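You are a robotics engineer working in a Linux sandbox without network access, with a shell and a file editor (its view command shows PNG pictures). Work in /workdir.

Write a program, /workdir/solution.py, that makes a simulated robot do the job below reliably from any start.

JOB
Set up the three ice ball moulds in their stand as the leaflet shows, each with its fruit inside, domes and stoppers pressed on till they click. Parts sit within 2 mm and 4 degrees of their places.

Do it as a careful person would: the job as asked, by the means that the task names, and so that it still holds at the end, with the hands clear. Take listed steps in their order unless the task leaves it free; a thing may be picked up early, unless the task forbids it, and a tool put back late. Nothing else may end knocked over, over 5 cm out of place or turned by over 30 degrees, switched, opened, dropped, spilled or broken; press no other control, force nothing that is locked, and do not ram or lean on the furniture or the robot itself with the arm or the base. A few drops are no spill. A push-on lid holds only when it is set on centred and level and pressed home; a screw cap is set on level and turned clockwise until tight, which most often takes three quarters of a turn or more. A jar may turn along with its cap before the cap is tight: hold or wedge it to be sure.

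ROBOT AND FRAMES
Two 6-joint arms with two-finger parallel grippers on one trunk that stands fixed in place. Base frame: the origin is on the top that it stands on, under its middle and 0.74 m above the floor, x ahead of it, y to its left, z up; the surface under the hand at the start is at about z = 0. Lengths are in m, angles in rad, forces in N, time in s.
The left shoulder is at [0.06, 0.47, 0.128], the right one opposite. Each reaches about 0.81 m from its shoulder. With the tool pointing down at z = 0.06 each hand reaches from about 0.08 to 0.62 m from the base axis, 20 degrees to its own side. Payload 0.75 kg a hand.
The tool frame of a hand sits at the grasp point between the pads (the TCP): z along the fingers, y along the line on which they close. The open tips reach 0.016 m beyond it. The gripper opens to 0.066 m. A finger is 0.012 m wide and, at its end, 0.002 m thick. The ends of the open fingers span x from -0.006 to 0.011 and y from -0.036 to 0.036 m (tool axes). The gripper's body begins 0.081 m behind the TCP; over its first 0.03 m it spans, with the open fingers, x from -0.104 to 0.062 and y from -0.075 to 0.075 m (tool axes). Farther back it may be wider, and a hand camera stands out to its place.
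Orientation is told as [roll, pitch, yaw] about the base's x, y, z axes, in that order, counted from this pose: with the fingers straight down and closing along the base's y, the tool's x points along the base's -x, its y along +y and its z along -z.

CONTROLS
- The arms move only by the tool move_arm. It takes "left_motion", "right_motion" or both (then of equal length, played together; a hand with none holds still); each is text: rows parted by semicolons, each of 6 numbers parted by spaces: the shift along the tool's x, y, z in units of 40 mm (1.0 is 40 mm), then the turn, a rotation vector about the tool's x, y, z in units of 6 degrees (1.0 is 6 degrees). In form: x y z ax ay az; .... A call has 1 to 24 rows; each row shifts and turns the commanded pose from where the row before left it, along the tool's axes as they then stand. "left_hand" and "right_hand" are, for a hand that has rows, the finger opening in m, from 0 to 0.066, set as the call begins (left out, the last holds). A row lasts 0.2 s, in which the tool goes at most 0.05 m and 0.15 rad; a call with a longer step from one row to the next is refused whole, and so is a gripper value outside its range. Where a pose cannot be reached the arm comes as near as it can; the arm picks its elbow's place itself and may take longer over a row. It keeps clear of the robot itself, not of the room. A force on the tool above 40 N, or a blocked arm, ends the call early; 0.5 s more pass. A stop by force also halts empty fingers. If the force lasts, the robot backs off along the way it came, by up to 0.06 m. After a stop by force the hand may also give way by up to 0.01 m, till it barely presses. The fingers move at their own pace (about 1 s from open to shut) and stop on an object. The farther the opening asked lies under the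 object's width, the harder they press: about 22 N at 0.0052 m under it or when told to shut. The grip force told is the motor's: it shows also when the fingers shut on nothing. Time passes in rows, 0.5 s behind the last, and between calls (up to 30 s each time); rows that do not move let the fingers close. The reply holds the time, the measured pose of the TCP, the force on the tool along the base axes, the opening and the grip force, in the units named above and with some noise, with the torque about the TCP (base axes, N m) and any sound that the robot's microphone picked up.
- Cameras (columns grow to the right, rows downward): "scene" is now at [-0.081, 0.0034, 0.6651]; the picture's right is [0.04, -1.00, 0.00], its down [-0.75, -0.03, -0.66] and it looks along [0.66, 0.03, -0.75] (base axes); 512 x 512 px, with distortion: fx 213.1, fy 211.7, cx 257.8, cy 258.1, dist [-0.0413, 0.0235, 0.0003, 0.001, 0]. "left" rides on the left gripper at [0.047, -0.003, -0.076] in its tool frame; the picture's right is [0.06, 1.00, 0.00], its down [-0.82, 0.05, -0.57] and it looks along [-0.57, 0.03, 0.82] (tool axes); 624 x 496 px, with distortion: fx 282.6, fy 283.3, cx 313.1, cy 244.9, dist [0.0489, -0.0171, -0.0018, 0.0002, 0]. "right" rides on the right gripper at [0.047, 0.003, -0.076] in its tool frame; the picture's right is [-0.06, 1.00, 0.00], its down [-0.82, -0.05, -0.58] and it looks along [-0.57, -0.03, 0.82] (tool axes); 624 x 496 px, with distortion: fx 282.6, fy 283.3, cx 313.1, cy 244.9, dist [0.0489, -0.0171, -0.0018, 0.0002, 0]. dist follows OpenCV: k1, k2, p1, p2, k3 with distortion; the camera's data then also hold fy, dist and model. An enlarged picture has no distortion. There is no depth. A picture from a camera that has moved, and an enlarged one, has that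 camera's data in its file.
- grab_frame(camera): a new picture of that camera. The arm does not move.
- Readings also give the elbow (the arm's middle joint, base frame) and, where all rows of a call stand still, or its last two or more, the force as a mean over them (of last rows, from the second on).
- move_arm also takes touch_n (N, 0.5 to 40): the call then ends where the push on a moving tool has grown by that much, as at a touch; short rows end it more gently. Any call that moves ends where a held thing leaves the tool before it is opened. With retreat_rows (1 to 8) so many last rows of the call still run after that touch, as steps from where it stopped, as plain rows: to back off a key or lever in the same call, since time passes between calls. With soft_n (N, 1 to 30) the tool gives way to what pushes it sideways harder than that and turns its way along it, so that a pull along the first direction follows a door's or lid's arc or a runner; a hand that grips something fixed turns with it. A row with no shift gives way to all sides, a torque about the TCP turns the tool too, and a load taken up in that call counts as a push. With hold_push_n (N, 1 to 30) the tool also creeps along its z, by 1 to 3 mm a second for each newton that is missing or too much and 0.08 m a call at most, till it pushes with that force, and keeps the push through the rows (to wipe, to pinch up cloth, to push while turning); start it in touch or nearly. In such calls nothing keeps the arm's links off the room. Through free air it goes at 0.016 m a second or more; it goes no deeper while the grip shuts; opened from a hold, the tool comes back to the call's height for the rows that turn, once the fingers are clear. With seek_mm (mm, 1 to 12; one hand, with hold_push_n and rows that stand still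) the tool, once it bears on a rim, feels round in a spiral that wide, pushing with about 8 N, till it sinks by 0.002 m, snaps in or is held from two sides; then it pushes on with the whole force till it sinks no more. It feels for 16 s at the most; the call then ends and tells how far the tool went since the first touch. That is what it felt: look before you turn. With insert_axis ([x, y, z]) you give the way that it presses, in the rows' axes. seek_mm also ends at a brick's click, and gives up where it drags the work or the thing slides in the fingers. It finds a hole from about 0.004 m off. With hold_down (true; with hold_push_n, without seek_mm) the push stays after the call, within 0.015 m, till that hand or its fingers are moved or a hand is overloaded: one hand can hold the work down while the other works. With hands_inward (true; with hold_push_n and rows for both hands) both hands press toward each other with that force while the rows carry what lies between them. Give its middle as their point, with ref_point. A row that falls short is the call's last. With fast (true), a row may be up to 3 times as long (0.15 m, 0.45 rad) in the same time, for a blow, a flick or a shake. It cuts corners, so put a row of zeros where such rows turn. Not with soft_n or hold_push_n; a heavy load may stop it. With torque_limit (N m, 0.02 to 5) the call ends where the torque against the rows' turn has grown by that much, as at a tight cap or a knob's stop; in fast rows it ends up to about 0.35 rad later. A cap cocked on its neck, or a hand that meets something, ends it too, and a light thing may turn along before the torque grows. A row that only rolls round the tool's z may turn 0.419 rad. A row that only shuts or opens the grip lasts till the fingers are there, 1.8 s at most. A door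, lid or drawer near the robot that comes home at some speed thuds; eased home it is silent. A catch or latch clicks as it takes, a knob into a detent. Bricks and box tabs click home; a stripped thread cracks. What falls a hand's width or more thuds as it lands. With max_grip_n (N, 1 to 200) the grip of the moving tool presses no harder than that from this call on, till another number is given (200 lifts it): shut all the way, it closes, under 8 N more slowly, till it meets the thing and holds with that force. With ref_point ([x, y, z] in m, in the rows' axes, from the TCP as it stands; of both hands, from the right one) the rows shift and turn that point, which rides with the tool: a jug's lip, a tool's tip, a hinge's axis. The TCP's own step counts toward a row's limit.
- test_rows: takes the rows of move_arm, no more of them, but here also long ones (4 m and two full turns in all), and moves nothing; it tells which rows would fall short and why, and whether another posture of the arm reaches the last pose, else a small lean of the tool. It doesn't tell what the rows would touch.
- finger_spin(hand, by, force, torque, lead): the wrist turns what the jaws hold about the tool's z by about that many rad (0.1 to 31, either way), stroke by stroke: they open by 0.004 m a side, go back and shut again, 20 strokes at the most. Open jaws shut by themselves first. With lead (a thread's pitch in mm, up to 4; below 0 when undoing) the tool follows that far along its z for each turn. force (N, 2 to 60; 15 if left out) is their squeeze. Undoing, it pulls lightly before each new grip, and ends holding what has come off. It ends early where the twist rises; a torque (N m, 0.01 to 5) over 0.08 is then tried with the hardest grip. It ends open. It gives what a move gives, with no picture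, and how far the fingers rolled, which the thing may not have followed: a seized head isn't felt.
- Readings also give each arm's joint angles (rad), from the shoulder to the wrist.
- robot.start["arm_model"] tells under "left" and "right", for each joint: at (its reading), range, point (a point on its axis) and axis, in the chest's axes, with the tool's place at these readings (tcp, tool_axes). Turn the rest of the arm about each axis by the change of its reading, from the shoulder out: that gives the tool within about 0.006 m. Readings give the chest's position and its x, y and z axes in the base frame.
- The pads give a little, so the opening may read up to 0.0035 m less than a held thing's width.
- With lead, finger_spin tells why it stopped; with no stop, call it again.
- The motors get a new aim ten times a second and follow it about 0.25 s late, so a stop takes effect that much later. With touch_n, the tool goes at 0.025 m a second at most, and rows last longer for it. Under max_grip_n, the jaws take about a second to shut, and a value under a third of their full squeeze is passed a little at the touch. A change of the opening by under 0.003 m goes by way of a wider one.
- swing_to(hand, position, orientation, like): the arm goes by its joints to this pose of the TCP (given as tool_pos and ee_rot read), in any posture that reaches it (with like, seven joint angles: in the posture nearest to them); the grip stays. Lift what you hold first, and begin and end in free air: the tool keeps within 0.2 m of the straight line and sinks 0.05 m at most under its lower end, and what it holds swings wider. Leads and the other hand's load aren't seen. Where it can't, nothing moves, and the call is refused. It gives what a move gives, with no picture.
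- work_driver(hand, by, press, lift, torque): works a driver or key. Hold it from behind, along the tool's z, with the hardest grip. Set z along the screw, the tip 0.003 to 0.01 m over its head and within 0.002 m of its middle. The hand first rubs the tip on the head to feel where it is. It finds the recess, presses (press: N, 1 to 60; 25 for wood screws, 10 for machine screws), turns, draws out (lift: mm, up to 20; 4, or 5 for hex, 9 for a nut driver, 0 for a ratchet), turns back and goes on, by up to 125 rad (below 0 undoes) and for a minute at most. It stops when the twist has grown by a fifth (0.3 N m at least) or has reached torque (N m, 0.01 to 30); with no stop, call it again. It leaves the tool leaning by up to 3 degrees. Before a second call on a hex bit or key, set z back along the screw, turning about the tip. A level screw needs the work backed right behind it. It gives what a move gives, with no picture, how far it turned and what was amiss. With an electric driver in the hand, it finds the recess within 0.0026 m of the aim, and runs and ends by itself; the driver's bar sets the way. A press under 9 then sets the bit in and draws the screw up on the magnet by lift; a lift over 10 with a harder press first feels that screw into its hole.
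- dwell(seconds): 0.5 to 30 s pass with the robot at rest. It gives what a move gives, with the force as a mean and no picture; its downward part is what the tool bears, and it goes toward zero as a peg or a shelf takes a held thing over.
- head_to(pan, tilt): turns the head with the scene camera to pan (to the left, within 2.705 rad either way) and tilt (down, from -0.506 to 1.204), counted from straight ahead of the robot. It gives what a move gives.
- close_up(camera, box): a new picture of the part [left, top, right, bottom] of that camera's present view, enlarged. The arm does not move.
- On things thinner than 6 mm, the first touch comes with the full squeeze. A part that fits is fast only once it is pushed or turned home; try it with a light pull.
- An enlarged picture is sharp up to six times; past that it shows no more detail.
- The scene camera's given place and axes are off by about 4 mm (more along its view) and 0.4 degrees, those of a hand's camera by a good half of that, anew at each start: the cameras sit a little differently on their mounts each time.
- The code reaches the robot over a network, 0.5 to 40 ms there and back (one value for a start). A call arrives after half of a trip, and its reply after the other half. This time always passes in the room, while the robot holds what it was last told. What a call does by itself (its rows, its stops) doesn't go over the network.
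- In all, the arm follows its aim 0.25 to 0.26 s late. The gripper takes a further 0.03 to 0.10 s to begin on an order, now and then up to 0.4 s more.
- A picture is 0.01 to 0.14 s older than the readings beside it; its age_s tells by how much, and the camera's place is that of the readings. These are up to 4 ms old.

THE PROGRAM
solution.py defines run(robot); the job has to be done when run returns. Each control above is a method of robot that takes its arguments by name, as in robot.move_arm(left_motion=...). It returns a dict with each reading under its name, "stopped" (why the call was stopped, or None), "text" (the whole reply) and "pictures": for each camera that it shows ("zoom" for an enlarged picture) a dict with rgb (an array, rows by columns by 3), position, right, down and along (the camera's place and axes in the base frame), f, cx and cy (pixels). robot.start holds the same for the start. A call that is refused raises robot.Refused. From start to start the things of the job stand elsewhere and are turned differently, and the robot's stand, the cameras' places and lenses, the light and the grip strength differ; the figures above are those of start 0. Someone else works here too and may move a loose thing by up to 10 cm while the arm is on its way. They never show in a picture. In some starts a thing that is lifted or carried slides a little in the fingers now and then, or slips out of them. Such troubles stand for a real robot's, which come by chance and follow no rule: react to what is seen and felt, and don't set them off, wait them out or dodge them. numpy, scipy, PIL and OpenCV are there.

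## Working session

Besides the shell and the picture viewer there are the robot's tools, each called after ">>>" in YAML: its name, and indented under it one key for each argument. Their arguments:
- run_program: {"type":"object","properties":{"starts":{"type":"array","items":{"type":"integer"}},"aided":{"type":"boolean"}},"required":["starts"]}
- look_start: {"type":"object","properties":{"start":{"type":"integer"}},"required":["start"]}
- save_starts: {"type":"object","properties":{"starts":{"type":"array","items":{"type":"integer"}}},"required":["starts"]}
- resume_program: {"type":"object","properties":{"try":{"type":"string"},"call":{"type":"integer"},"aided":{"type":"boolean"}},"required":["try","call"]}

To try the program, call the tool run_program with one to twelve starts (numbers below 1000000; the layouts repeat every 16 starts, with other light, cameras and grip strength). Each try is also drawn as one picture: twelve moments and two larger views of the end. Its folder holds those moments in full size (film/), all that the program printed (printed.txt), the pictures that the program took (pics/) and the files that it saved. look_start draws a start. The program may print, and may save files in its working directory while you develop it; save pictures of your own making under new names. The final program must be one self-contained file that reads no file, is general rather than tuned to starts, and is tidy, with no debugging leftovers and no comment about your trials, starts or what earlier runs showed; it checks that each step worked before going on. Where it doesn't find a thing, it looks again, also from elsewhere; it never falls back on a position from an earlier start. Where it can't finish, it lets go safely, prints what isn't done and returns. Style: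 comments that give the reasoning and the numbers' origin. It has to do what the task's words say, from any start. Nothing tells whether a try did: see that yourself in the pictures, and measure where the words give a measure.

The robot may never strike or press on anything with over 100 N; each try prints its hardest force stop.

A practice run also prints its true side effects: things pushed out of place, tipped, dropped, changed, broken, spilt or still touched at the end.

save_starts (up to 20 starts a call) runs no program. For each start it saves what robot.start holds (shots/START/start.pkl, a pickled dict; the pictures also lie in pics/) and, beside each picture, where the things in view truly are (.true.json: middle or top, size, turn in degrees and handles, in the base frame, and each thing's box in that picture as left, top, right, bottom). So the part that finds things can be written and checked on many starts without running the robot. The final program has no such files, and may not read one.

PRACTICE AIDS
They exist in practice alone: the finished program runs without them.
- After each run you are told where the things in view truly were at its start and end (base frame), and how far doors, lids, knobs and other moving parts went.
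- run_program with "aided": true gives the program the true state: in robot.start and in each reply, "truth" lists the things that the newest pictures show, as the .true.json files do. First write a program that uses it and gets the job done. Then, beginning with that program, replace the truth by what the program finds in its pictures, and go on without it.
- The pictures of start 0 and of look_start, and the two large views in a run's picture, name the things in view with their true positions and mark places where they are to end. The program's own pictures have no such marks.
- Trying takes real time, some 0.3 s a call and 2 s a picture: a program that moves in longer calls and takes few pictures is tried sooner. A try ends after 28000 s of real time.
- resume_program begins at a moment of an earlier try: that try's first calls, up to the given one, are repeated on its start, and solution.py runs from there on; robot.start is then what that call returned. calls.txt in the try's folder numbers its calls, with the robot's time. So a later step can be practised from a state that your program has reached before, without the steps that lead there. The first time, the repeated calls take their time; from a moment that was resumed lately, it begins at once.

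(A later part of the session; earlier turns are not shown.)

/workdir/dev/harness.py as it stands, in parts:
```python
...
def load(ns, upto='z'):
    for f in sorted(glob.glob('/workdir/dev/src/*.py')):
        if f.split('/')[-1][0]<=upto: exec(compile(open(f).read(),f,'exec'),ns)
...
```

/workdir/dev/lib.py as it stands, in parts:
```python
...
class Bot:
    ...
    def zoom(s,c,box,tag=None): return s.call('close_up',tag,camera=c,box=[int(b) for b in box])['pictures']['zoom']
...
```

>>> run_program:
  starts: [10000,10001,10002,10003,10004,10005,10006,10007,10012,10013,10014,10015]

```text
start 10000: the program ran to its end; ended at 558 s after 393 calls; force stops 0; side effects: none; picture: runs/047_start10000/film.png
truly, at the start (base frame, m): mould cup middle [0.421, 0.399, 0.029], turned -146.0 degrees; cherry middle [0.178, 0.232, 0.011], turned -111.0 degrees; mould cup middle [0.245, 0.399, 0.026], turned -146.0 degrees; melon ball middle [0.305, 0.237, 0.023], turned 162.0 degrees; mould cup middle [0.182, 0.12, 0.018], turned 166.0 degrees; green grape middle [0.366, 0.114, 0.01], turned -134.0 degrees; mould dome middle [0.211, -0.314, 0.027], turned -20.0 degrees; mould stopper middle [0.304, -0.255, 0.023], turned 77.0 degrees; mould dome middle [0.299, -0.375, 0.021], turned -9.0 degrees; mould stopper middle [0.171, -0.212, 0.012], turned -44.0 degrees; mould dome middle [0.386, 0.007, 0.021], turned 32.0 degrees; mould stopper middle [0.193, -0.14, 0.012], turned 128.0 degrees; fruit board middle [0.352, 0.331, 0.007], turned -93.0 degrees; ice mould stand middle [0.28, 0.05, 0.012], turned -90.0 degrees; dome board middle [0.325, -0.218, 0.01], turned -90.0 degrees; ice ball moulds leaflet middle [0.584, 0.04, 0.133], turned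 -93.0 degrees
truly, at the end (base frame, m): mould cup middle [0.285, 0.126, 0.028], turned 167.0 degrees; mould cup middle [0.285, 0.05, 0.028], turned 125.0 degrees; melon ball middle [0.285, 0.05, 0.028], turned 139.0 degrees; mould cup middle [0.285, -0.025, 0.028], turned 120.0 degrees; green grape middle [0.285, -0.024, 0.026], turned -166.0 degrees; mould dome middle [0.285, 0.126, 0.06], turned -130.0 degrees; mould stopper middle [0.285, 0.126, 0.083], turned -160.0 degrees; mould dome middle [0.285, 0.05, 0.06], turned 51.0 degrees; mould stopper middle [0.285, 0.05, 0.083], turned -44.0 degrees; mould dome middle [0.285, -0.025, 0.06], turned 17.0 degrees; mould stopper middle [0.285, -0.025, 0.083], turned 156.0 degrees; fruit board middle [0.352, 0.331, 0.007], turned -93.0 degrees; dome board middle [0.325, -0.218, 0.01], turned -90.0 degrees; checked tea towel middle [0.267, 0.7, 0.019], its own corners [[0.354, 0.665, 0.01], [0.28, 0.741, 0.001], [0.174, 0.782, 0.001], [0.284, 0.634, 0.042]], 20% lying open; cocktail napkin middle [0.105, 0.698, 0.015], its own corners [[0.082, 0.72, 0.004], [0.071, 0.82, 0.001], [0.094, 0.636, 0.033], [0.187, 0.652, 0.001]], 32% lying open
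All three moulds are set up.

start 10001: the program ran to its end; ended at 564 s after 405 calls; force stops 0; side effects: none; picture: runs/047_start10001/film.png
truly, at the start (base frame, m): mould cup middle [0.42, -0.02, 0.018], turned 41.0 degrees; cherry middle [0.231, 0.393, 0.022], turned 87.0 degrees; mould cup middle [0.174, 0.079, 0.018], turned 179.0 degrees; melon ball middle [0.371, 0.286, 0.023], turned -85.0 degrees; mould cup middle [0.425, 0.178, 0.018], turned 73.0 degrees; green grape middle [0.315, 0.462, 0.01], turned -151.0 degrees; mould dome middle [0.301, -0.377, 0.021], turned 46.0 degrees; mould stopper middle [0.417, -0.291, 0.023], turned -34.0 degrees; mould dome middle [0.403, 0.089, 0.021], turned -72.0 degrees; mould stopper middle [0.186, -0.043, 0.012], turned 123.0 degrees; mould dome middle [0.324, -0.23, 0.032], turned 173.0 degrees; mould stopper middle [0.432, -0.087, 0.012], turned 162.0 degrees; ice mould stand middle [0.28, 0.05, 0.012], turned -90.0 degrees; dome board middle [0.323, -0.204, 0.01], turned -92.0 degrees; fruit board middle [0.325, 0.318, 0.007], turned -90.0 degrees; ice ball moulds leaflet middle [0.578, 0.046, 0.133], turned -89.0 degrees
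truly, at the end (base frame, m): mould cup middle [0.285, 0.126, 0.028], turned 41.0 degrees; mould cup middle [0.285, 0.051, 0.028], turned -166.0 degrees; melon ball middle [0.285, 0.051, 0.028], turned -124.0 degrees; mould cup middle [0.284, -0.026, 0.028], turned 26.0 degrees; mould dome middle [0.285, 0.126, 0.06], turned 94.0 degrees; mould stopper middle [0.285, 0.126, 0.083], turned 58.0 degrees; mould dome middle [0.285, 0.051, 0.06], turned -72.0 degrees; mould stopper middle [0.285, 0.051, 0.083], turned 151.0 degrees; mould dome middle [0.284, -0.026, 0.06], turned -157.0 degrees; mould stopper middle [0.284, -0.026, 0.083], turned 72.0 degrees; fruit board middle [0.325, 0.318, 0.007], turned -90.0 degrees; dome board middle [0.323, -0.204, 0.01], turned -92.0 degrees; checked tea towel middle [0.267, 0.699, 0.019], its own corners [[0.354, 0.665, 0.01], [0.28, 0.741, 0.001], [0.174, 0.782, 0.001], [0.284, 0.634, 0.042]], 20% lying open; cocktail napkin middle [0.105, 0.698, 0.015], its own corners [[0.082, 0.72, 0.004], [0.071, 0.82, 0.001], [0.094, 0.636, 0.033], [0.187, 0.652, 0.001]], 32% lying open
Looking again: the blue dome has moved.
All three moulds are set up.

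start 10002: the program ran to its end; ended at 561 s after 395 calls; force stops 0; side effects: none; picture: runs/047_start10002/film.png
truly, at the start (base frame, m): mould cup middle [0.211, 0.279, 0.026], turned -91.0 degrees; cherry middle [0.321, 0.343, 0.022], turned 35.0 degrees; mould cup middle [0.399, 0.121, 0.018], turned -32.0 degrees; melon ball middle [0.315, 0.281, 0.023], turned -96.0 degrees; mould cup middle [0.413, 0.474, 0.018], turned 62.0 degrees; green grape middle [0.191, 0.207, 0.01], turned 12.0 degrees; mould dome middle [0.214, -0.322, 0.032], turned -14.0 degrees; mould stopper middle [0.221, -0.193, 0.023], turned 82.0 degrees; mould dome middle [0.304, -0.319, 0.032], turned -144.0 degrees; mould stopper middle [0.416, -0.275, 0.009], turned -98.0 degrees; mould dome middle [0.183, 0.022, 0.021], turned -76.0 degrees; mould stopper middle [0.447, -0.174, 0.012], turned -155.0 degrees; dome board middle [0.3, -0.227, 0.01], turned -97.0 degrees; fruit board middle [0.325, 0.318, 0.007], turned -90.0 degrees; ice ball moulds leaflet middle [0.562, 0.08, 0.133], turned -89.0 degrees; ice mould stand middle [0.28, 0.05, 0.012], turned -90.0 degrees
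truly, at the end (base frame, m): mould cup middle [0.285, 0.126, 0.028], turned -153.0 degrees; cherry middle [0.284, 0.126, 0.027], turned -12.0 degrees; mould cup middle [0.285, 0.051, 0.028], turned -147.0 degrees; melon ball middle [0.285, 0.051, 0.028], turned -108.0 degrees; mould cup middle [0.285, -0.025, 0.028], turned -15.0 degrees; mould dome middle [0.285, 0.126, 0.06], turned -31.0 degrees; mould stopper middle [0.285, 0.126, 0.083], turned -26.0 degrees; mould dome middle [0.285, 0.051, 0.06], turned -99.0 degrees; mould stopper middle [0.285, 0.051, 0.083], turned 90.0 degrees; mould dome middle [0.285, -0.025, 0.06], turned -77.0 degrees; mould stopper middle [0.285, -0.025, 0.083], turned -50.0 degrees; fruit board middle [0.325, 0.318, 0.007], turned -90.0 degrees; dome board middle [0.3, -0.227, 0.01], turned -97.0 degrees; checked tea towel middle [0.267, 0.699, 0.019], its own corners [[0.354, 0.665, 0.01], [0.28, 0.741, 0.001], [0.174, 0.782, 0.001], [0.284, 0.634, 0.042]], 20% lying open; cocktail napkin middle [0.105, 0.698, 0.015], its own corners [[0.082, 0.72, 0.004], [0.071, 0.82, 0.001], [0.094, 0.636, 0.033], [0.187, 0.652, 0.001]], 32% lying open; ice ball moulds leaflet middle [0.562, 0.08, 0.133], turned -89.0 degrees
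Looking again: the pink cup slipped out of the fingers.
All three moulds are set up.

start 10003: the program ran to its end; ended at 537 s after 381 calls; force stops 0; side effects: none; picture: runs/047_start10003/film.png
truly, at the start (base frame, m): mould cup middle [0.123, 0.336, 0.018], turned -70.0 degrees; cherry middle [0.372, 0.344, 0.022], turned -123.0 degrees; mould cup middle [0.2, 0.434, 0.029], turned 34.0 degrees; melon ball middle [0.334, 0.178, 0.012], turned 161.0 degrees; mould cup middle [0.12, 0.242, 0.018], turned 62.0 degrees; green grape middle [0.259, 0.223, 0.021], turned -176.0 degrees; mould dome middle [0.134, -0.111, 0.021], turned -103.0 degrees; mould stopper middle [0.3, -0.09, 0.012], turned -75.0 degrees; mould dome middle [0.349, -0.01, 0.021], turned 72.0 degrees; mould stopper middle [0.19, -0.349, 0.012], turned 32.0 degrees; mould dome middle [0.304, -0.379, 0.021], turned 113.0 degrees; mould stopper middle [0.162, -0.23, 0.012], turned 85.0 degrees; ice mould stand middle [0.23, 0.05, 0.012], turned -90.0 degrees; ice ball moulds leaflet middle [0.54, 0.057, 0.133], turned -93.0 degrees; fruit board middle [0.287, 0.338, 0.007], turned -83.0 degrees; dome board middle [0.275, -0.218, 0.01], turned -90.0 degrees
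truly, at the end (base frame, m): mould cup middle [0.236, 0.126, 0.028], turned -74.0 degrees; cherry middle [0.235, 0.125, 0.027], turned -124.0 degrees; mould cup middle [0.235, 0.05, 0.028], turned -29.0 degrees; melon ball middle [0.236, 0.05, 0.028], turned 129.0 degrees; mould cup middle [0.235, -0.026, 0.028], turned 47.0 degrees; green grape middle [0.234, -0.026, 0.026], turned 125.0 degrees; mould dome middle [0.236, 0.126, 0.06], turned -77.0 degrees; mould stopper middle [0.236, 0.126, 0.083], turned -14.0 degrees; mould dome middle [0.235, 0.05, 0.06], turned 71.0 degrees; mould stopper middle [0.235, 0.05, 0.083], turned -133.0 degrees; mould dome middle [0.235, -0.026, 0.06], turned 173.0 degrees; mould stopper middle [0.235, -0.026, 0.083], turned 130.0 degrees; fruit board middle [0.287, 0.338, 0.007], turned -83.0 degrees; dome board middle [0.275, -0.218, 0.01], turned -90.0 degrees; checked tea towel middle [0.217, 0.699, 0.019], its own corners [[0.304, 0.665, 0.01], [0.23, 0.741, 0.001], [0.124, 0.782, 0.001], [0.234, 0.634, 0.042]], 20% lying open
All three moulds are set up.

start 10004: the program ran to its end; ended at 596 s after 408 calls; force stops 0; side effects: none; picture: runs/047_start10004/film.png
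truly, at the start (base frame, m): mould cup middle [0.183, 0.119, 0.018], turned -15.0 degrees; cherry middle [0.39, 0.106, 0.011], turned 136.0 degrees; mould cup middle [0.44, 0.338, 0.018], turned -88.0 degrees; melon ball middle [0.344, 0.262, 0.023], turned 112.0 degrees; mould cup middle [0.191, 0.373, 0.027], turned 70.0 degrees; green grape middle [0.222, 0.291, 0.021], turned -24.0 degrees; mould dome middle [0.428, -0.36, 0.026], turned -18.0 degrees; mould stopper middle [0.319, -0.215, 0.023], turned -41.0 degrees; mould dome middle [0.198, -0.311, 0.028], turned 29.0 degrees; mould stopper middle [0.436, -0.01, 0.012], turned -141.0 degrees; mould dome middle [0.21, -0.162, 0.029], turned -16.0 degrees; mould stopper middle [0.442, -0.195, 0.012], turned 34.0 degrees; dome board middle [0.315, -0.235, 0.01], turned -94.0 degrees; ice mould stand middle [0.28, 0.05, 0.012], turned -90.0 degrees; fruit board middle [0.311, 0.318, 0.007], turned -79.0 degrees; ice ball moulds leaflet middle [0.605, 0.088, 0.133], turned -88.0 degrees
truly, at the end (base frame, m): mould cup middle [0.286, 0.126, 0.028], turned -1.0 degrees; cherry middle [0.286, 0.126, 0.027], turned 136.0 degrees; mould cup middle [0.285, 0.051, 0.028], turned 91.0 degrees; melon ball middle [0.285, 0.051, 0.028], turned 81.0 degrees; mould cup middle [0.285, -0.025, 0.028], turned 82.0 degrees; green grape middle [0.284, -0.025, 0.026], turned -69.0 degrees; mould dome middle [0.286, 0.126, 0.06], turned 67.0 degrees; mould stopper middle [0.286, 0.126, 0.083], turned -129.0 degrees; mould dome middle [0.285, 0.051, 0.06], turned -104.0 degrees; mould stopper middle [0.285, 0.051, 0.083], turned -125.0 degrees; mould dome middle [0.285, -0.025, 0.06], turned -116.0 degrees; mould stopper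 middle [0.285, -0.025, 0.083], turned 94.0 degrees; fruit board middle [0.311, 0.318, 0.007], turned -79.0 degrees; dome board middle [0.315, -0.235, 0.01], turned -94.0 degrees; checked tea towel middle [0.267, 0.699, 0.019], its own corners [[0.354, 0.665, 0.01], [0.28, 0.741, 0.001], [0.174, 0.782, 0.001], [0.284, 0.634, 0.042]], 20% lying open; cocktail napkin middle [0.105, 0.698, 0.015], its own corners [[0.082, 0.72, 0.004], [0.071, 0.82, 0.001], [0.094, 0.636, 0.033], [0.187, 0.652, 0.001]], 32% lying open
Looking again: the pink cup has moved.
Looking again: the teal cup slipped out of the fingers.
All three moulds are set up.

start 10005: the program ran to its end; ended at 502 s after 369 calls; force stops 0; side effects: none; picture: runs/047_start10005/film.png
truly, at the start (base frame, m): mould cup middle [0.207, 0.253, 0.023], turned -145.0 degrees; cherry middle [0.239, 0.36, 0.022], turned -9.0 degrees; mould cup middle [0.272, 0.473, 0.018], turned -34.0 degrees; melon ball middle [0.202, 0.104, 0.012], turned 73.0 degrees; mould cup middle [0.315, 0.231, 0.029], turned 144.0 degrees; green grape middle [0.183, 0.17, 0.01], turned 103.0 degrees; mould dome middle [0.4, -0.364, 0.028], turned -151.0 degrees; mould stopper middle [0.241, -0.11, 0.012], turned 43.0 degrees; mould dome middle [0.407, -0.236, 0.032], turned 63.0 degrees; mould stopper middle [0.193, -0.017, 0.012], turned 166.0 degrees; mould dome middle [0.207, -0.219, 0.021], turned 64.0 degrees; mould stopper middle [0.366, 0.062, 0.012], turned 79.0 degrees; fruit board middle [0.336, 0.308, 0.007], turned -93.0 degrees; dome board middle [0.341, -0.238, 0.01], turned -93.0 degrees; ice mould stand middle [0.28, 0.05, 0.012], turned -90.0 degrees; ice ball moulds leaflet middle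 [0.613, 0.082, 0.133], turned -90.0 degrees
truly, at the end (base frame, m): mould cup middle [0.285, 0.126, 0.028], turned -144.0 degrees; mould cup middle [0.286, 0.051, 0.028], turned -109.0 degrees; mould cup middle [0.285, -0.026, 0.028], turned 129.0 degrees; mould dome middle [0.285, 0.126, 0.06], turned 20.0 degrees; mould stopper middle [0.285, 0.126, 0.083], turned 102.0 degrees; mould dome middle [0.286, 0.051, 0.06], turned 94.0 degrees; mould stopper middle [0.286, 0.051, 0.083], turned 166.0 degrees; mould dome middle [0.285, -0.026, 0.06], turned 63.0 degrees; mould stopper middle [0.285, -0.026, 0.083], turned 139.0 degrees; fruit board middle [0.337, 0.308, 0.007], turned -93.0 degrees; dome board middle [0.341, -0.238, 0.01], turned -93.0 degrees; checked tea towel middle [0.267, 0.7, 0.019], its own corners [[0.354, 0.665, 0.01], [0.28, 0.741, 0.001], [0.174, 0.782, 0.001], [0.284, 0.634, 0.042]], 20% lying open; cocktail napkin middle [0.105, 0.698, 0.015], its own corners [[0.082, 0.72, 0.004], [0.071, 0.82, 0.001], [0.094, 0.636, 0.033], [0.187, 0.652, 0.001]], 32% lying open; ice mould stand middle [0.28, 0.05, 0.012], turned -90.0 degrees
All three moulds are set up.

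start 10006: the program ran to its end; ended at 598 s after 397 calls; force stops 0; side effects: none; picture: runs/047_start10006/film.png
truly, at the start (base frame, m): mould cup middle [0.27, 0.475, 0.018], turned -90.0 degrees; cherry middle [0.088, 0.199, 0.011], turned 27.0 degrees; mould cup middle [0.305, 0.164, 0.018], turned -16.0 degrees; melon ball middle [0.245, 0.4, 0.023], turned -127.0 degrees; mould cup middle [0.098, 0.337, 0.018], turned -37.0 degrees; green grape middle [0.27, 0.352, 0.021], turned -174.0 degrees; mould dome middle [0.085, -0.293, 0.021], turned 154.0 degrees; mould stopper middle [0.17, -0.33, 0.023], turned -96.0 degrees; mould dome middle [0.3, -0.133, 0.032], turned 44.0 degrees; mould stopper middle [0.152, -0.249, 0.023], turned -26.0 degrees; mould dome middle [0.103, -0.188, 0.028], turned 158.0 degrees; mould stopper middle [0.342, 0.04, 0.012], turned 125.0 degrees; ice mould stand middle [0.18, 0.05, 0.012], turned -90.0 degrees; ice ball moulds leaflet middle [0.504, 0.067, 0.133], turned -89.0 degrees; fruit board middle [0.228, 0.318, 0.007], turned -90.0 degrees; dome board middle [0.22, -0.226, 0.01], turned -84.0 degrees
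truly, at the end (base frame, m): mould cup middle [0.185, 0.127, 0.028], turned 174.0 degrees; mould cup middle [0.185, 0.05, 0.028], turned -17.0 degrees; melon ball middle [0.185, 0.05, 0.028], turned 178.0 degrees; mould cup middle [0.185, -0.026, 0.028], turned -8.0 degrees; green grape middle [0.184, -0.025, 0.026], turned 140.0 degrees; mould dome middle [0.185, 0.127, 0.06], turned -102.0 degrees; mould stopper middle [0.185, 0.127, 0.083], turned 98.0 degrees; mould dome middle [0.185, 0.05, 0.06], turned 52.0 degrees; mould stopper middle [0.185, 0.05, 0.083], turned -146.0 degrees; mould dome middle [0.185, -0.026, 0.06], turned 64.0 degrees; mould stopper middle [0.185, -0.026, 0.083], turned 95.0 degrees; fruit board middle [0.228, 0.318, 0.007], turned -90.0 degrees; dome board middle [0.22, -0.226, 0.01], turned -84.0 degrees; checked tea towel middle [0.167, 0.699, 0.019], its own corners [[0.254, 0.665, 0.01], [0.18, 0.741, 0.001], [0.074, 0.782, 0.001], [0.184, 0.634, 0.042]], 20% lying open; ice ball moulds leaflet middle [0.504, 0.067, 0.133], turned -89.0 degrees
Looking again: the blue cup has moved.
All three moulds are set up.

start 10007: the program ran to its end; ended at 575 s after 417 calls; force stops 0; side effects: none; picture: runs/047_start10007/film.png
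truly, at the start (base frame, m): mould cup middle [0.339, 0.295, 0.029], turned -151.0 degrees; cherry middle [0.256, 0.328, 0.022], turned 8.0 degrees; mould cup middle [0.4, 0.067, 0.018], turned 42.0 degrees; melon ball middle [0.178, 0.299, 0.012], turned 101.0 degrees; mould cup middle [0.233, 0.449, 0.024], turned 145.0 degrees; green grape middle [0.331, 0.472, 0.01], turned -83.0 degrees; mould dome middle [0.411, -0.364, 0.021], turned 95.0 degrees; mould stopper middle [0.446, -0.123, 0.009], turned -86.0 degrees; mould dome middle [0.456, -0.279, 0.021], turned 162.0 degrees; mould stopper middle [0.356, -0.367, 0.012], turned -33.0 degrees; mould dome middle [0.341, -0.261, 0.032], turned 41.0 degrees; mould stopper middle [0.189, -0.03, 0.012], turned 32.0 degrees; dome board middle [0.325, -0.218, 0.01], turned -90.0 degrees; ice mould stand middle [0.28, 0.05, 0.012], turned -90.0 degrees; ice ball moulds leaflet middle [0.583, 0.021, 0.133], turned -85.0 degrees; fruit board middle [0.319, 0.311, 0.007], turned -93.0 degrees
truly, at the end (base frame, m): mould cup middle [0.286, 0.126, 0.028], turned 117.0 degrees; cherry middle [0.285, 0.127, 0.027], turned 9.0 degrees; mould cup middle [0.285, 0.05, 0.028], turned 27.0 degrees; mould cup middle [0.285, -0.026, 0.028], turned 57.0 degrees; mould dome middle [0.286, 0.126, 0.06], turned 130.0 degrees; mould stopper middle [0.286, 0.126, 0.083], turned 119.0 degrees; mould dome middle [0.285, 0.05, 0.06], turned -154.0 degrees; mould stopper middle [0.285, 0.05, 0.083], turned 11.0 degrees; mould dome middle [0.285, -0.026, 0.06], turned 55.0 degrees; mould stopper middle [0.285, -0.026, 0.083], turned 32.0 degrees; fruit board middle [0.319, 0.311, 0.007], turned -93.0 degrees; dome board middle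 [0.325, -0.218, 0.01], turned -90.0 degrees; checked tea towel middle [0.267, 0.699, 0.019], its own corners [[0.354, 0.665, 0.01], [0.28, 0.741, 0.001], [0.174, 0.782, 0.001], [0.284, 0.634, 0.042]], 20% lying open; cocktail napkin middle [0.105, 0.698, 0.015], its own corners [[0.082, 0.72, 0.004], [0.071, 0.82, 0.001], [0.094, 0.636, 0.033], [0.187, 0.652, 0.001]], 32% lying open; ice mould stand middle [0.28, 0.05, 0.012], turned -90.0 degrees
Looking again: the blue cup has moved.
All three moulds are set up.

start 10012: the program ran to its end; ended at 557 s after 397 calls; force stops 0; side effects: none; picture: runs/047_start10012/film.png
truly, at the start (base frame, m): mould cup middle [0.431, 0.405, 0.029], turned 103.0 degrees; cherry middle [0.253, 0.404, 0.022], turned -100.0 degrees; mould cup middle [0.417, 0.254, 0.029], turned -67.0 degrees; melon ball middle [0.357, 0.102, 0.012], turned 89.0 degrees; mould cup middle [0.232, 0.482, 0.018], turned -113.0 degrees; green grape middle [0.172, 0.236, 0.01], turned -168.0 degrees; mould dome middle [0.202, -0.374, 0.026], turned 158.0 degrees; mould stopper middle [0.438, -0.334, 0.012], turned 75.0 degrees; mould dome middle [0.174, -0.065, 0.021], turned 55.0 degrees; mould stopper middle [0.345, -0.387, 0.009], turned 11.0 degrees; mould dome middle [0.346, -0.174, 0.032], turned -95.0 degrees; mould stopper middle [0.43, -0.036, 0.012], turned -36.0 degrees; ice mould stand middle [0.28, 0.05, 0.012], turned -90.0 degrees; dome board middle [0.306, -0.256, 0.01], turned -78.0 degrees; ice ball moulds leaflet middle [0.596, 0.063, 0.133], turned -94.0 degrees; fruit board middle [0.338, 0.339, 0.007], turned -88.0 degrees
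truly, at the end (base frame, m): mould cup middle [0.285, 0.126, 0.028], turned 72.0 degrees; mould cup middle [0.286, 0.05, 0.028], turned -98.0 degrees; melon ball middle [0.286, 0.05, 0.028], turned 60.0 degrees; mould cup middle [0.285, -0.026, 0.028], turned -130.0 degrees; mould dome middle [0.285, 0.126, 0.06], turned 58.0 degrees; mould stopper middle [0.285, 0.126, 0.083], turned 150.0 degrees; mould dome middle [0.286, 0.05, 0.06], turned 86.0 degrees; mould stopper middle [0.286, 0.05, 0.083], turned 45.0 degrees; mould dome middle [0.285, -0.026, 0.06], turned -52.0 degrees; mould stopper middle [0.285, -0.026, 0.083], turned -36.0 degrees; fruit board middle [0.338, 0.339, 0.007], turned -88.0 degrees; dome board middle [0.306, -0.256, 0.01], turned -78.0 degrees; checked tea towel middle [0.267, 0.7, 0.019], its own corners [[0.354, 0.665, 0.01], [0.28, 0.741, 0.001], [0.174, 0.782, 0.001], [0.284, 0.634, 0.042]], 20% lying open; cocktail napkin middle [0.105, 0.698, 0.015], its own corners [[0.082, 0.72, 0.004], [0.071, 0.82, 0.001], [0.094, 0.636, 0.033], [0.187, 0.652, 0.001]], 32% lying open
Looking again: the teal dome has moved.
All three moulds are set up.

start 10013: the program ran to its end; ended at 577 s after 407 calls; force stops 0; side effects: none; picture: runs/047_start10013/film.png
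truly, at the start (base frame, m): mould cup middle [0.38, 0.241, 0.029], turned 159.0 degrees; cherry middle [0.438, 0.181, 0.011], turned 179.0 degrees; mould cup middle [0.477, 0.323, 0.023], turned 33.0 degrees; melon ball middle [0.259, 0.444, 0.023], turned 120.0 degrees; mould cup middle [0.39, 0.057, 0.018], turned 17.0 degrees; green grape middle [0.299, 0.367, 0.021], turned 19.0 degrees; mould dome middle [0.399, -0.383, 0.022], turned 105.0 degrees; mould stopper middle [0.39, -0.069, 0.012], turned 79.0 degrees; mould dome middle [0.176, -0.054, 0.021], turned 177.0 degrees; mould stopper middle [0.41, -0.217, 0.009], turned 79.0 degrees; mould dome middle [0.207, -0.39, 0.021], turned 38.0 degrees; mould stopper middle [0.291, -0.342, 0.023], turned -135.0 degrees; ice mould stand middle [0.28, 0.05, 0.012], turned -90.0 degrees; dome board middle [0.289, -0.245, 0.01], turned -92.0 degrees; ice ball moulds leaflet middle [0.588, 0.034, 0.133], turned -86.0 degrees; fruit board middle [0.35, 0.33, 0.007], turned -93.0 degrees
truly, at the end (base frame, m): mould cup middle [0.285, 0.126, 0.028], turned 128.0 degrees; cherry middle [0.285, 0.127, 0.027], turned -151.0 degrees; mould cup middle [0.285, 0.05, 0.028], turned -57.0 degrees; melon ball middle [0.286, 0.05, 0.028], turned 60.0 degrees; mould cup middle [0.286, -0.026, 0.028], turned 31.0 degrees; green grape middle [0.286, -0.025, 0.026], turned 18.0 degrees; mould dome middle [0.285, 0.126, 0.06], turned -165.0 degrees; mould stopper middle [0.285, 0.126, 0.083], turned 124.0 degrees; mould dome middle [0.285, 0.05, 0.06], turned -169.0 degrees; mould stopper middle [0.285, 0.05, 0.083], turned 45.0 degrees; mould dome middle [0.286, -0.026, 0.06], turned 68.0 degrees; mould stopper middle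 [0.286, -0.026, 0.083], turned -76.0 degrees; fruit board middle [0.35, 0.33, 0.007], turned -93.0 degrees; dome board middle [0.289, -0.245, 0.01], turned -92.0 degrees; checked tea towel middle [0.267, 0.699, 0.019], its own corners [[0.354, 0.665, 0.01], [0.28, 0.741, 0.001], [0.174, 0.782, 0.001], [0.284, 0.634, 0.042]], 20% lying open; cocktail napkin middle [0.105, 0.698, 0.015], its own corners [[0.082, 0.72, 0.004], [0.071, 0.82, 0.001], [0.094, 0.636, 0.033], [0.187, 0.652, 0.001]], 32% lying open
All three moulds are set up.

start 10014: the program ran to its end; ended at 570 s after 408 calls; force stops 0; side effects: none; picture: runs/047_start10014/film.png
truly, at the start (base frame, m): mould cup middle [0.474, 0.317, 0.018], turned 26.0 degrees; cherry middle [0.206, 0.241, 0.011], turned 87.0 degrees; mould cup middle [0.288, 0.399, 0.029], turned 2.0 degrees; melon ball middle [0.175, 0.099, 0.012], turned 166.0 degrees; mould cup middle [0.399, 0.412, 0.029], turned -174.0 degrees; green grape middle [0.355, 0.32, 0.021], turned 93.0 degrees; mould dome middle [0.402, -0.332, 0.029], turned 24.0 degrees; mould stopper middle [0.365, -0.035, 0.012], turned -10.0 degrees; mould dome middle [0.229, -0.219, 0.029], turned -37.0 degrees; mould stopper middle [0.47, -0.247, 0.012], turned 56.0 degrees; mould dome middle [0.401, -0.126, 0.032], turned 30.0 degrees; mould stopper middle [0.177, -0.302, 0.012], turned 1.0 degrees; dome board middle [0.339, -0.211, 0.01], turned -90.0 degrees; ice mould stand middle [0.28, 0.05, 0.012], turned -90.0 degrees; fruit board middle [0.335, 0.304, 0.007], turned -86.0 degrees; ice ball moulds leaflet middle [0.604, 0.02, 0.133], turned -89.0 degrees
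truly, at the end (base frame, m): mould cup middle [0.286, 0.126, 0.028], turned -135.0 degrees; mould cup middle [0.284, 0.05, 0.028], turned -27.0 degrees; mould cup middle [0.285, -0.026, 0.028], turned 123.0 degrees; green grape middle [0.284, -0.026, 0.026], turned 49.0 degrees; mould dome middle [0.286, 0.126, 0.06], turned -170.0 degrees; mould stopper middle [0.286, 0.126, 0.083], turned -25.0 degrees; mould dome middle [0.284, 0.05, 0.06], turned -141.0 degrees; mould stopper middle [0.284, 0.05, 0.083], turned 146.0 degrees; mould dome middle [0.285, -0.026, 0.06], turned 42.0 degrees; mould stopper middle [0.285, -0.026, 0.083], turned -44.0 degrees; fruit board middle [0.335, 0.304, 0.007], turned -86.0 degrees; dome board middle [0.339, -0.211, 0.01], turned -90.0 degrees; checked tea towel middle [0.267, 0.699, 0.019], its own corners [[0.354, 0.665, 0.01], [0.28, 0.741, 0.001], [0.174, 0.782, 0.001], [0.284, 0.634, 0.042]], 20% lying open; cocktail napkin middle [0.105, 0.698, 0.015], its own corners [[0.082, 0.72, 0.004], [0.071, 0.82, 0.001], [0.094, 0.636, 0.033], [0.187, 0.652, 0.001]], 32% lying open
Looking again: the blue cup has moved.
All three moulds are set up.

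start 10015: the program ran to its end; ended at 502 s after 369 calls; force stops 0; side effects: none; picture: runs/047_start10015/film.png
truly, at the start (base frame, m): mould cup middle [0.222, 0.33, 0.029], turned 171.0 degrees; cherry middle [0.296, 0.369, 0.022], turned -35.0 degrees; mould cup middle [0.318, 0.22, 0.029], turned -61.0 degrees; melon ball middle [0.172, 0.125, 0.012], turned -159.0 degrees; mould cup middle [0.439, 0.444, 0.018], turned -28.0 degrees; green grape middle [0.171, 0.194, 0.01], turned -22.0 degrees; mould dome middle [0.345, -0.301, 0.032], turned 170.0 degrees; mould stopper middle [0.36, 0.02, 0.012], turned -128.0 degrees; mould dome middle [0.405, -0.115, 0.032], turned -2.0 degrees; mould stopper middle [0.206, -0.277, 0.012], turned 23.0 degrees; mould dome middle [0.288, -0.384, 0.021], turned -5.0 degrees; mould stopper middle [0.322, -0.106, 0.023], turned -124.0 degrees; ice mould stand middle [0.28, 0.05, 0.012], turned -90.0 degrees; dome board middle [0.335, -0.216, 0.01], turned -86.0 degrees; ice ball moulds leaflet middle [0.602, 0.027, 0.133], turned -93.0 degrees; fruit board middle [0.316, 0.315, 0.007], turned -94.0 degrees
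truly, at the end (base frame, m): mould cup middle [0.286, 0.126, 0.028], turned 126.0 degrees; cherry middle [0.286, 0.125, 0.027], turned -65.0 degrees; mould cup middle [0.285, 0.05, 0.028], turned -76.0 degrees; mould cup middle [0.285, -0.026, 0.028], turned -134.0 degrees; mould dome middle [0.286, 0.126, 0.06], turned -114.0 degrees; mould stopper middle [0.286, 0.126, 0.083], turned -146.0 degrees; mould dome middle [0.285, 0.05, 0.06], turned 13.0 degrees; mould stopper middle [0.285, 0.05, 0.083], turned 98.0 degrees; mould dome middle [0.285, -0.026, 0.06], turned 25.0 degrees; mould stopper middle [0.285, -0.026, 0.083], turned -124.0 degrees; fruit board middle [0.316, 0.315, 0.007], turned -94.0 degrees; dome board middle [0.335, -0.216, 0.01], turned -86.0 degrees; checked tea towel middle [0.267, 0.699, 0.019], its own corners [[0.354, 0.665, 0.01], [0.28, 0.741, 0.001], [0.174, 0.782, 0.001], [0.284, 0.634, 0.042]], 20% lying open; cocktail napkin middle [0.105, 0.698, 0.015], its own corners [[0.082, 0.72, 0.004], [0.071, 0.82, 0.001], [0.094, 0.636, 0.033], [0.187, 0.652, 0.001]], 32% lying open
All three moulds are set up.
```

```bash
cd /workdir; cmp solution.py dev/built_047.py && cmp solution.py runs/047_start10015/solution.py && echo same; python3 dev/fr.py 047; grep -H "Looking" runs/047_*/printed.txt | cut -d/ -f2- | sed 's/.printed.txt//'
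```

```text
same
047_start10001:Looking again: the blue dome has moved.
047_start10002:Looking again: the pink cup slipped out of the fingers.
047_start10004:Looking again: the pink cup has moved.
047_start10004:Looking again: the teal cup slipped out of the fingers.
047_start10006:Looking again: the blue cup has moved.
047_start10007:Looking again: the blue cup has moved.
047_start10012:Looking again: the teal dome has moved.
047_start10014:Looking again: the blue cup has moved.
```

View /workdir/view/p.png

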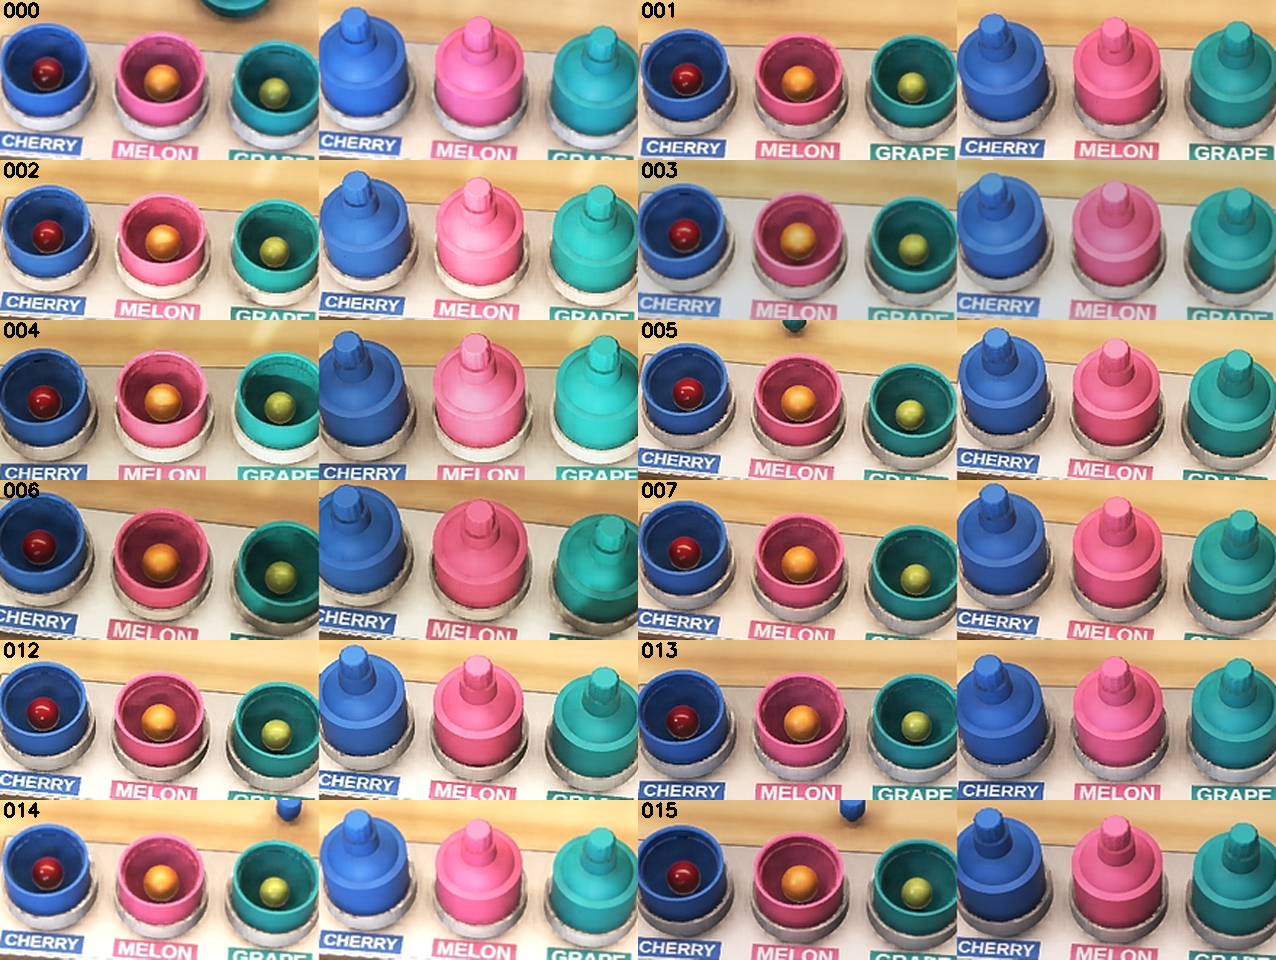

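```bash
cd /workdir; cat > dev/mv.py <<'E'
# the hand's pictures in attempts that ended away from the stand after few pictures
import sys,glob,json,cv2,numpy as np
rows=[]
for s in sys.argv[2:]:
    run=f'/workdir/runs/{sys.argv[1]}_start{s}'; js=sorted(glob.glob(run+'/pics/*zoom.json')); J=[json.load(open(j)) for j in js]
    groups=[[]]
    for j,d in zip(js,J):
        if d['position'][2]>0.55:
            if groups[-1]: groups.append([])
        else: groups[-1].append((j,d))
    for g in groups:
        if g and g[-1][1]['f']>350 and g[-1][1]['position'][2]<0.15:
            ims=[cv2.resize(cv2.imread(j[:-4]+'png'),(220,175),interpolation=cv2.INTER_AREA) for j,d in g[-3:]]
            for im,(j,d) in zip(ims,g[-3:]): cv2.putText(im,s+':'+j.split('/')[-1][:3],(3,14),0,0.5,(255,255,255),2)
            rows.append(np.hstack([0*ims[0]]*(3-len(ims))+ims))
if len(rows)%2: rows.append(0*rows[0])
cv2.imwrite('/workdir/view/p.png',np.vstack([np.hstack(rows[i:i+2]) for i in range(0,len(rows),2)]))
E
python3 dev/mv.py 047 10001 10004 10006 10007 10012 10014
```

```text
(no output)
```

View /workdir/view/p.png

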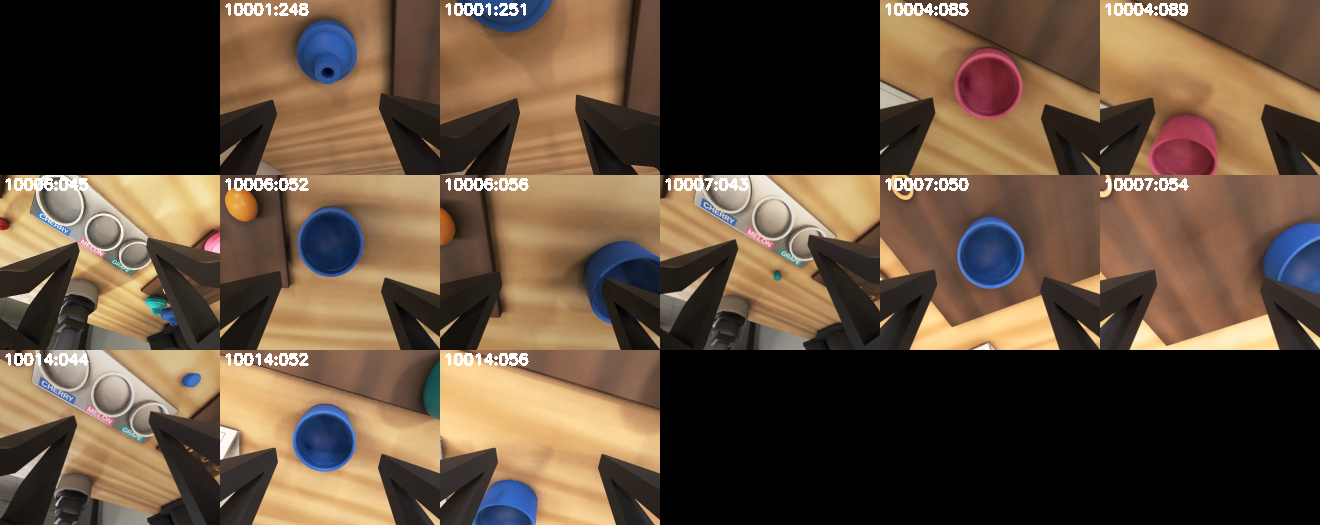

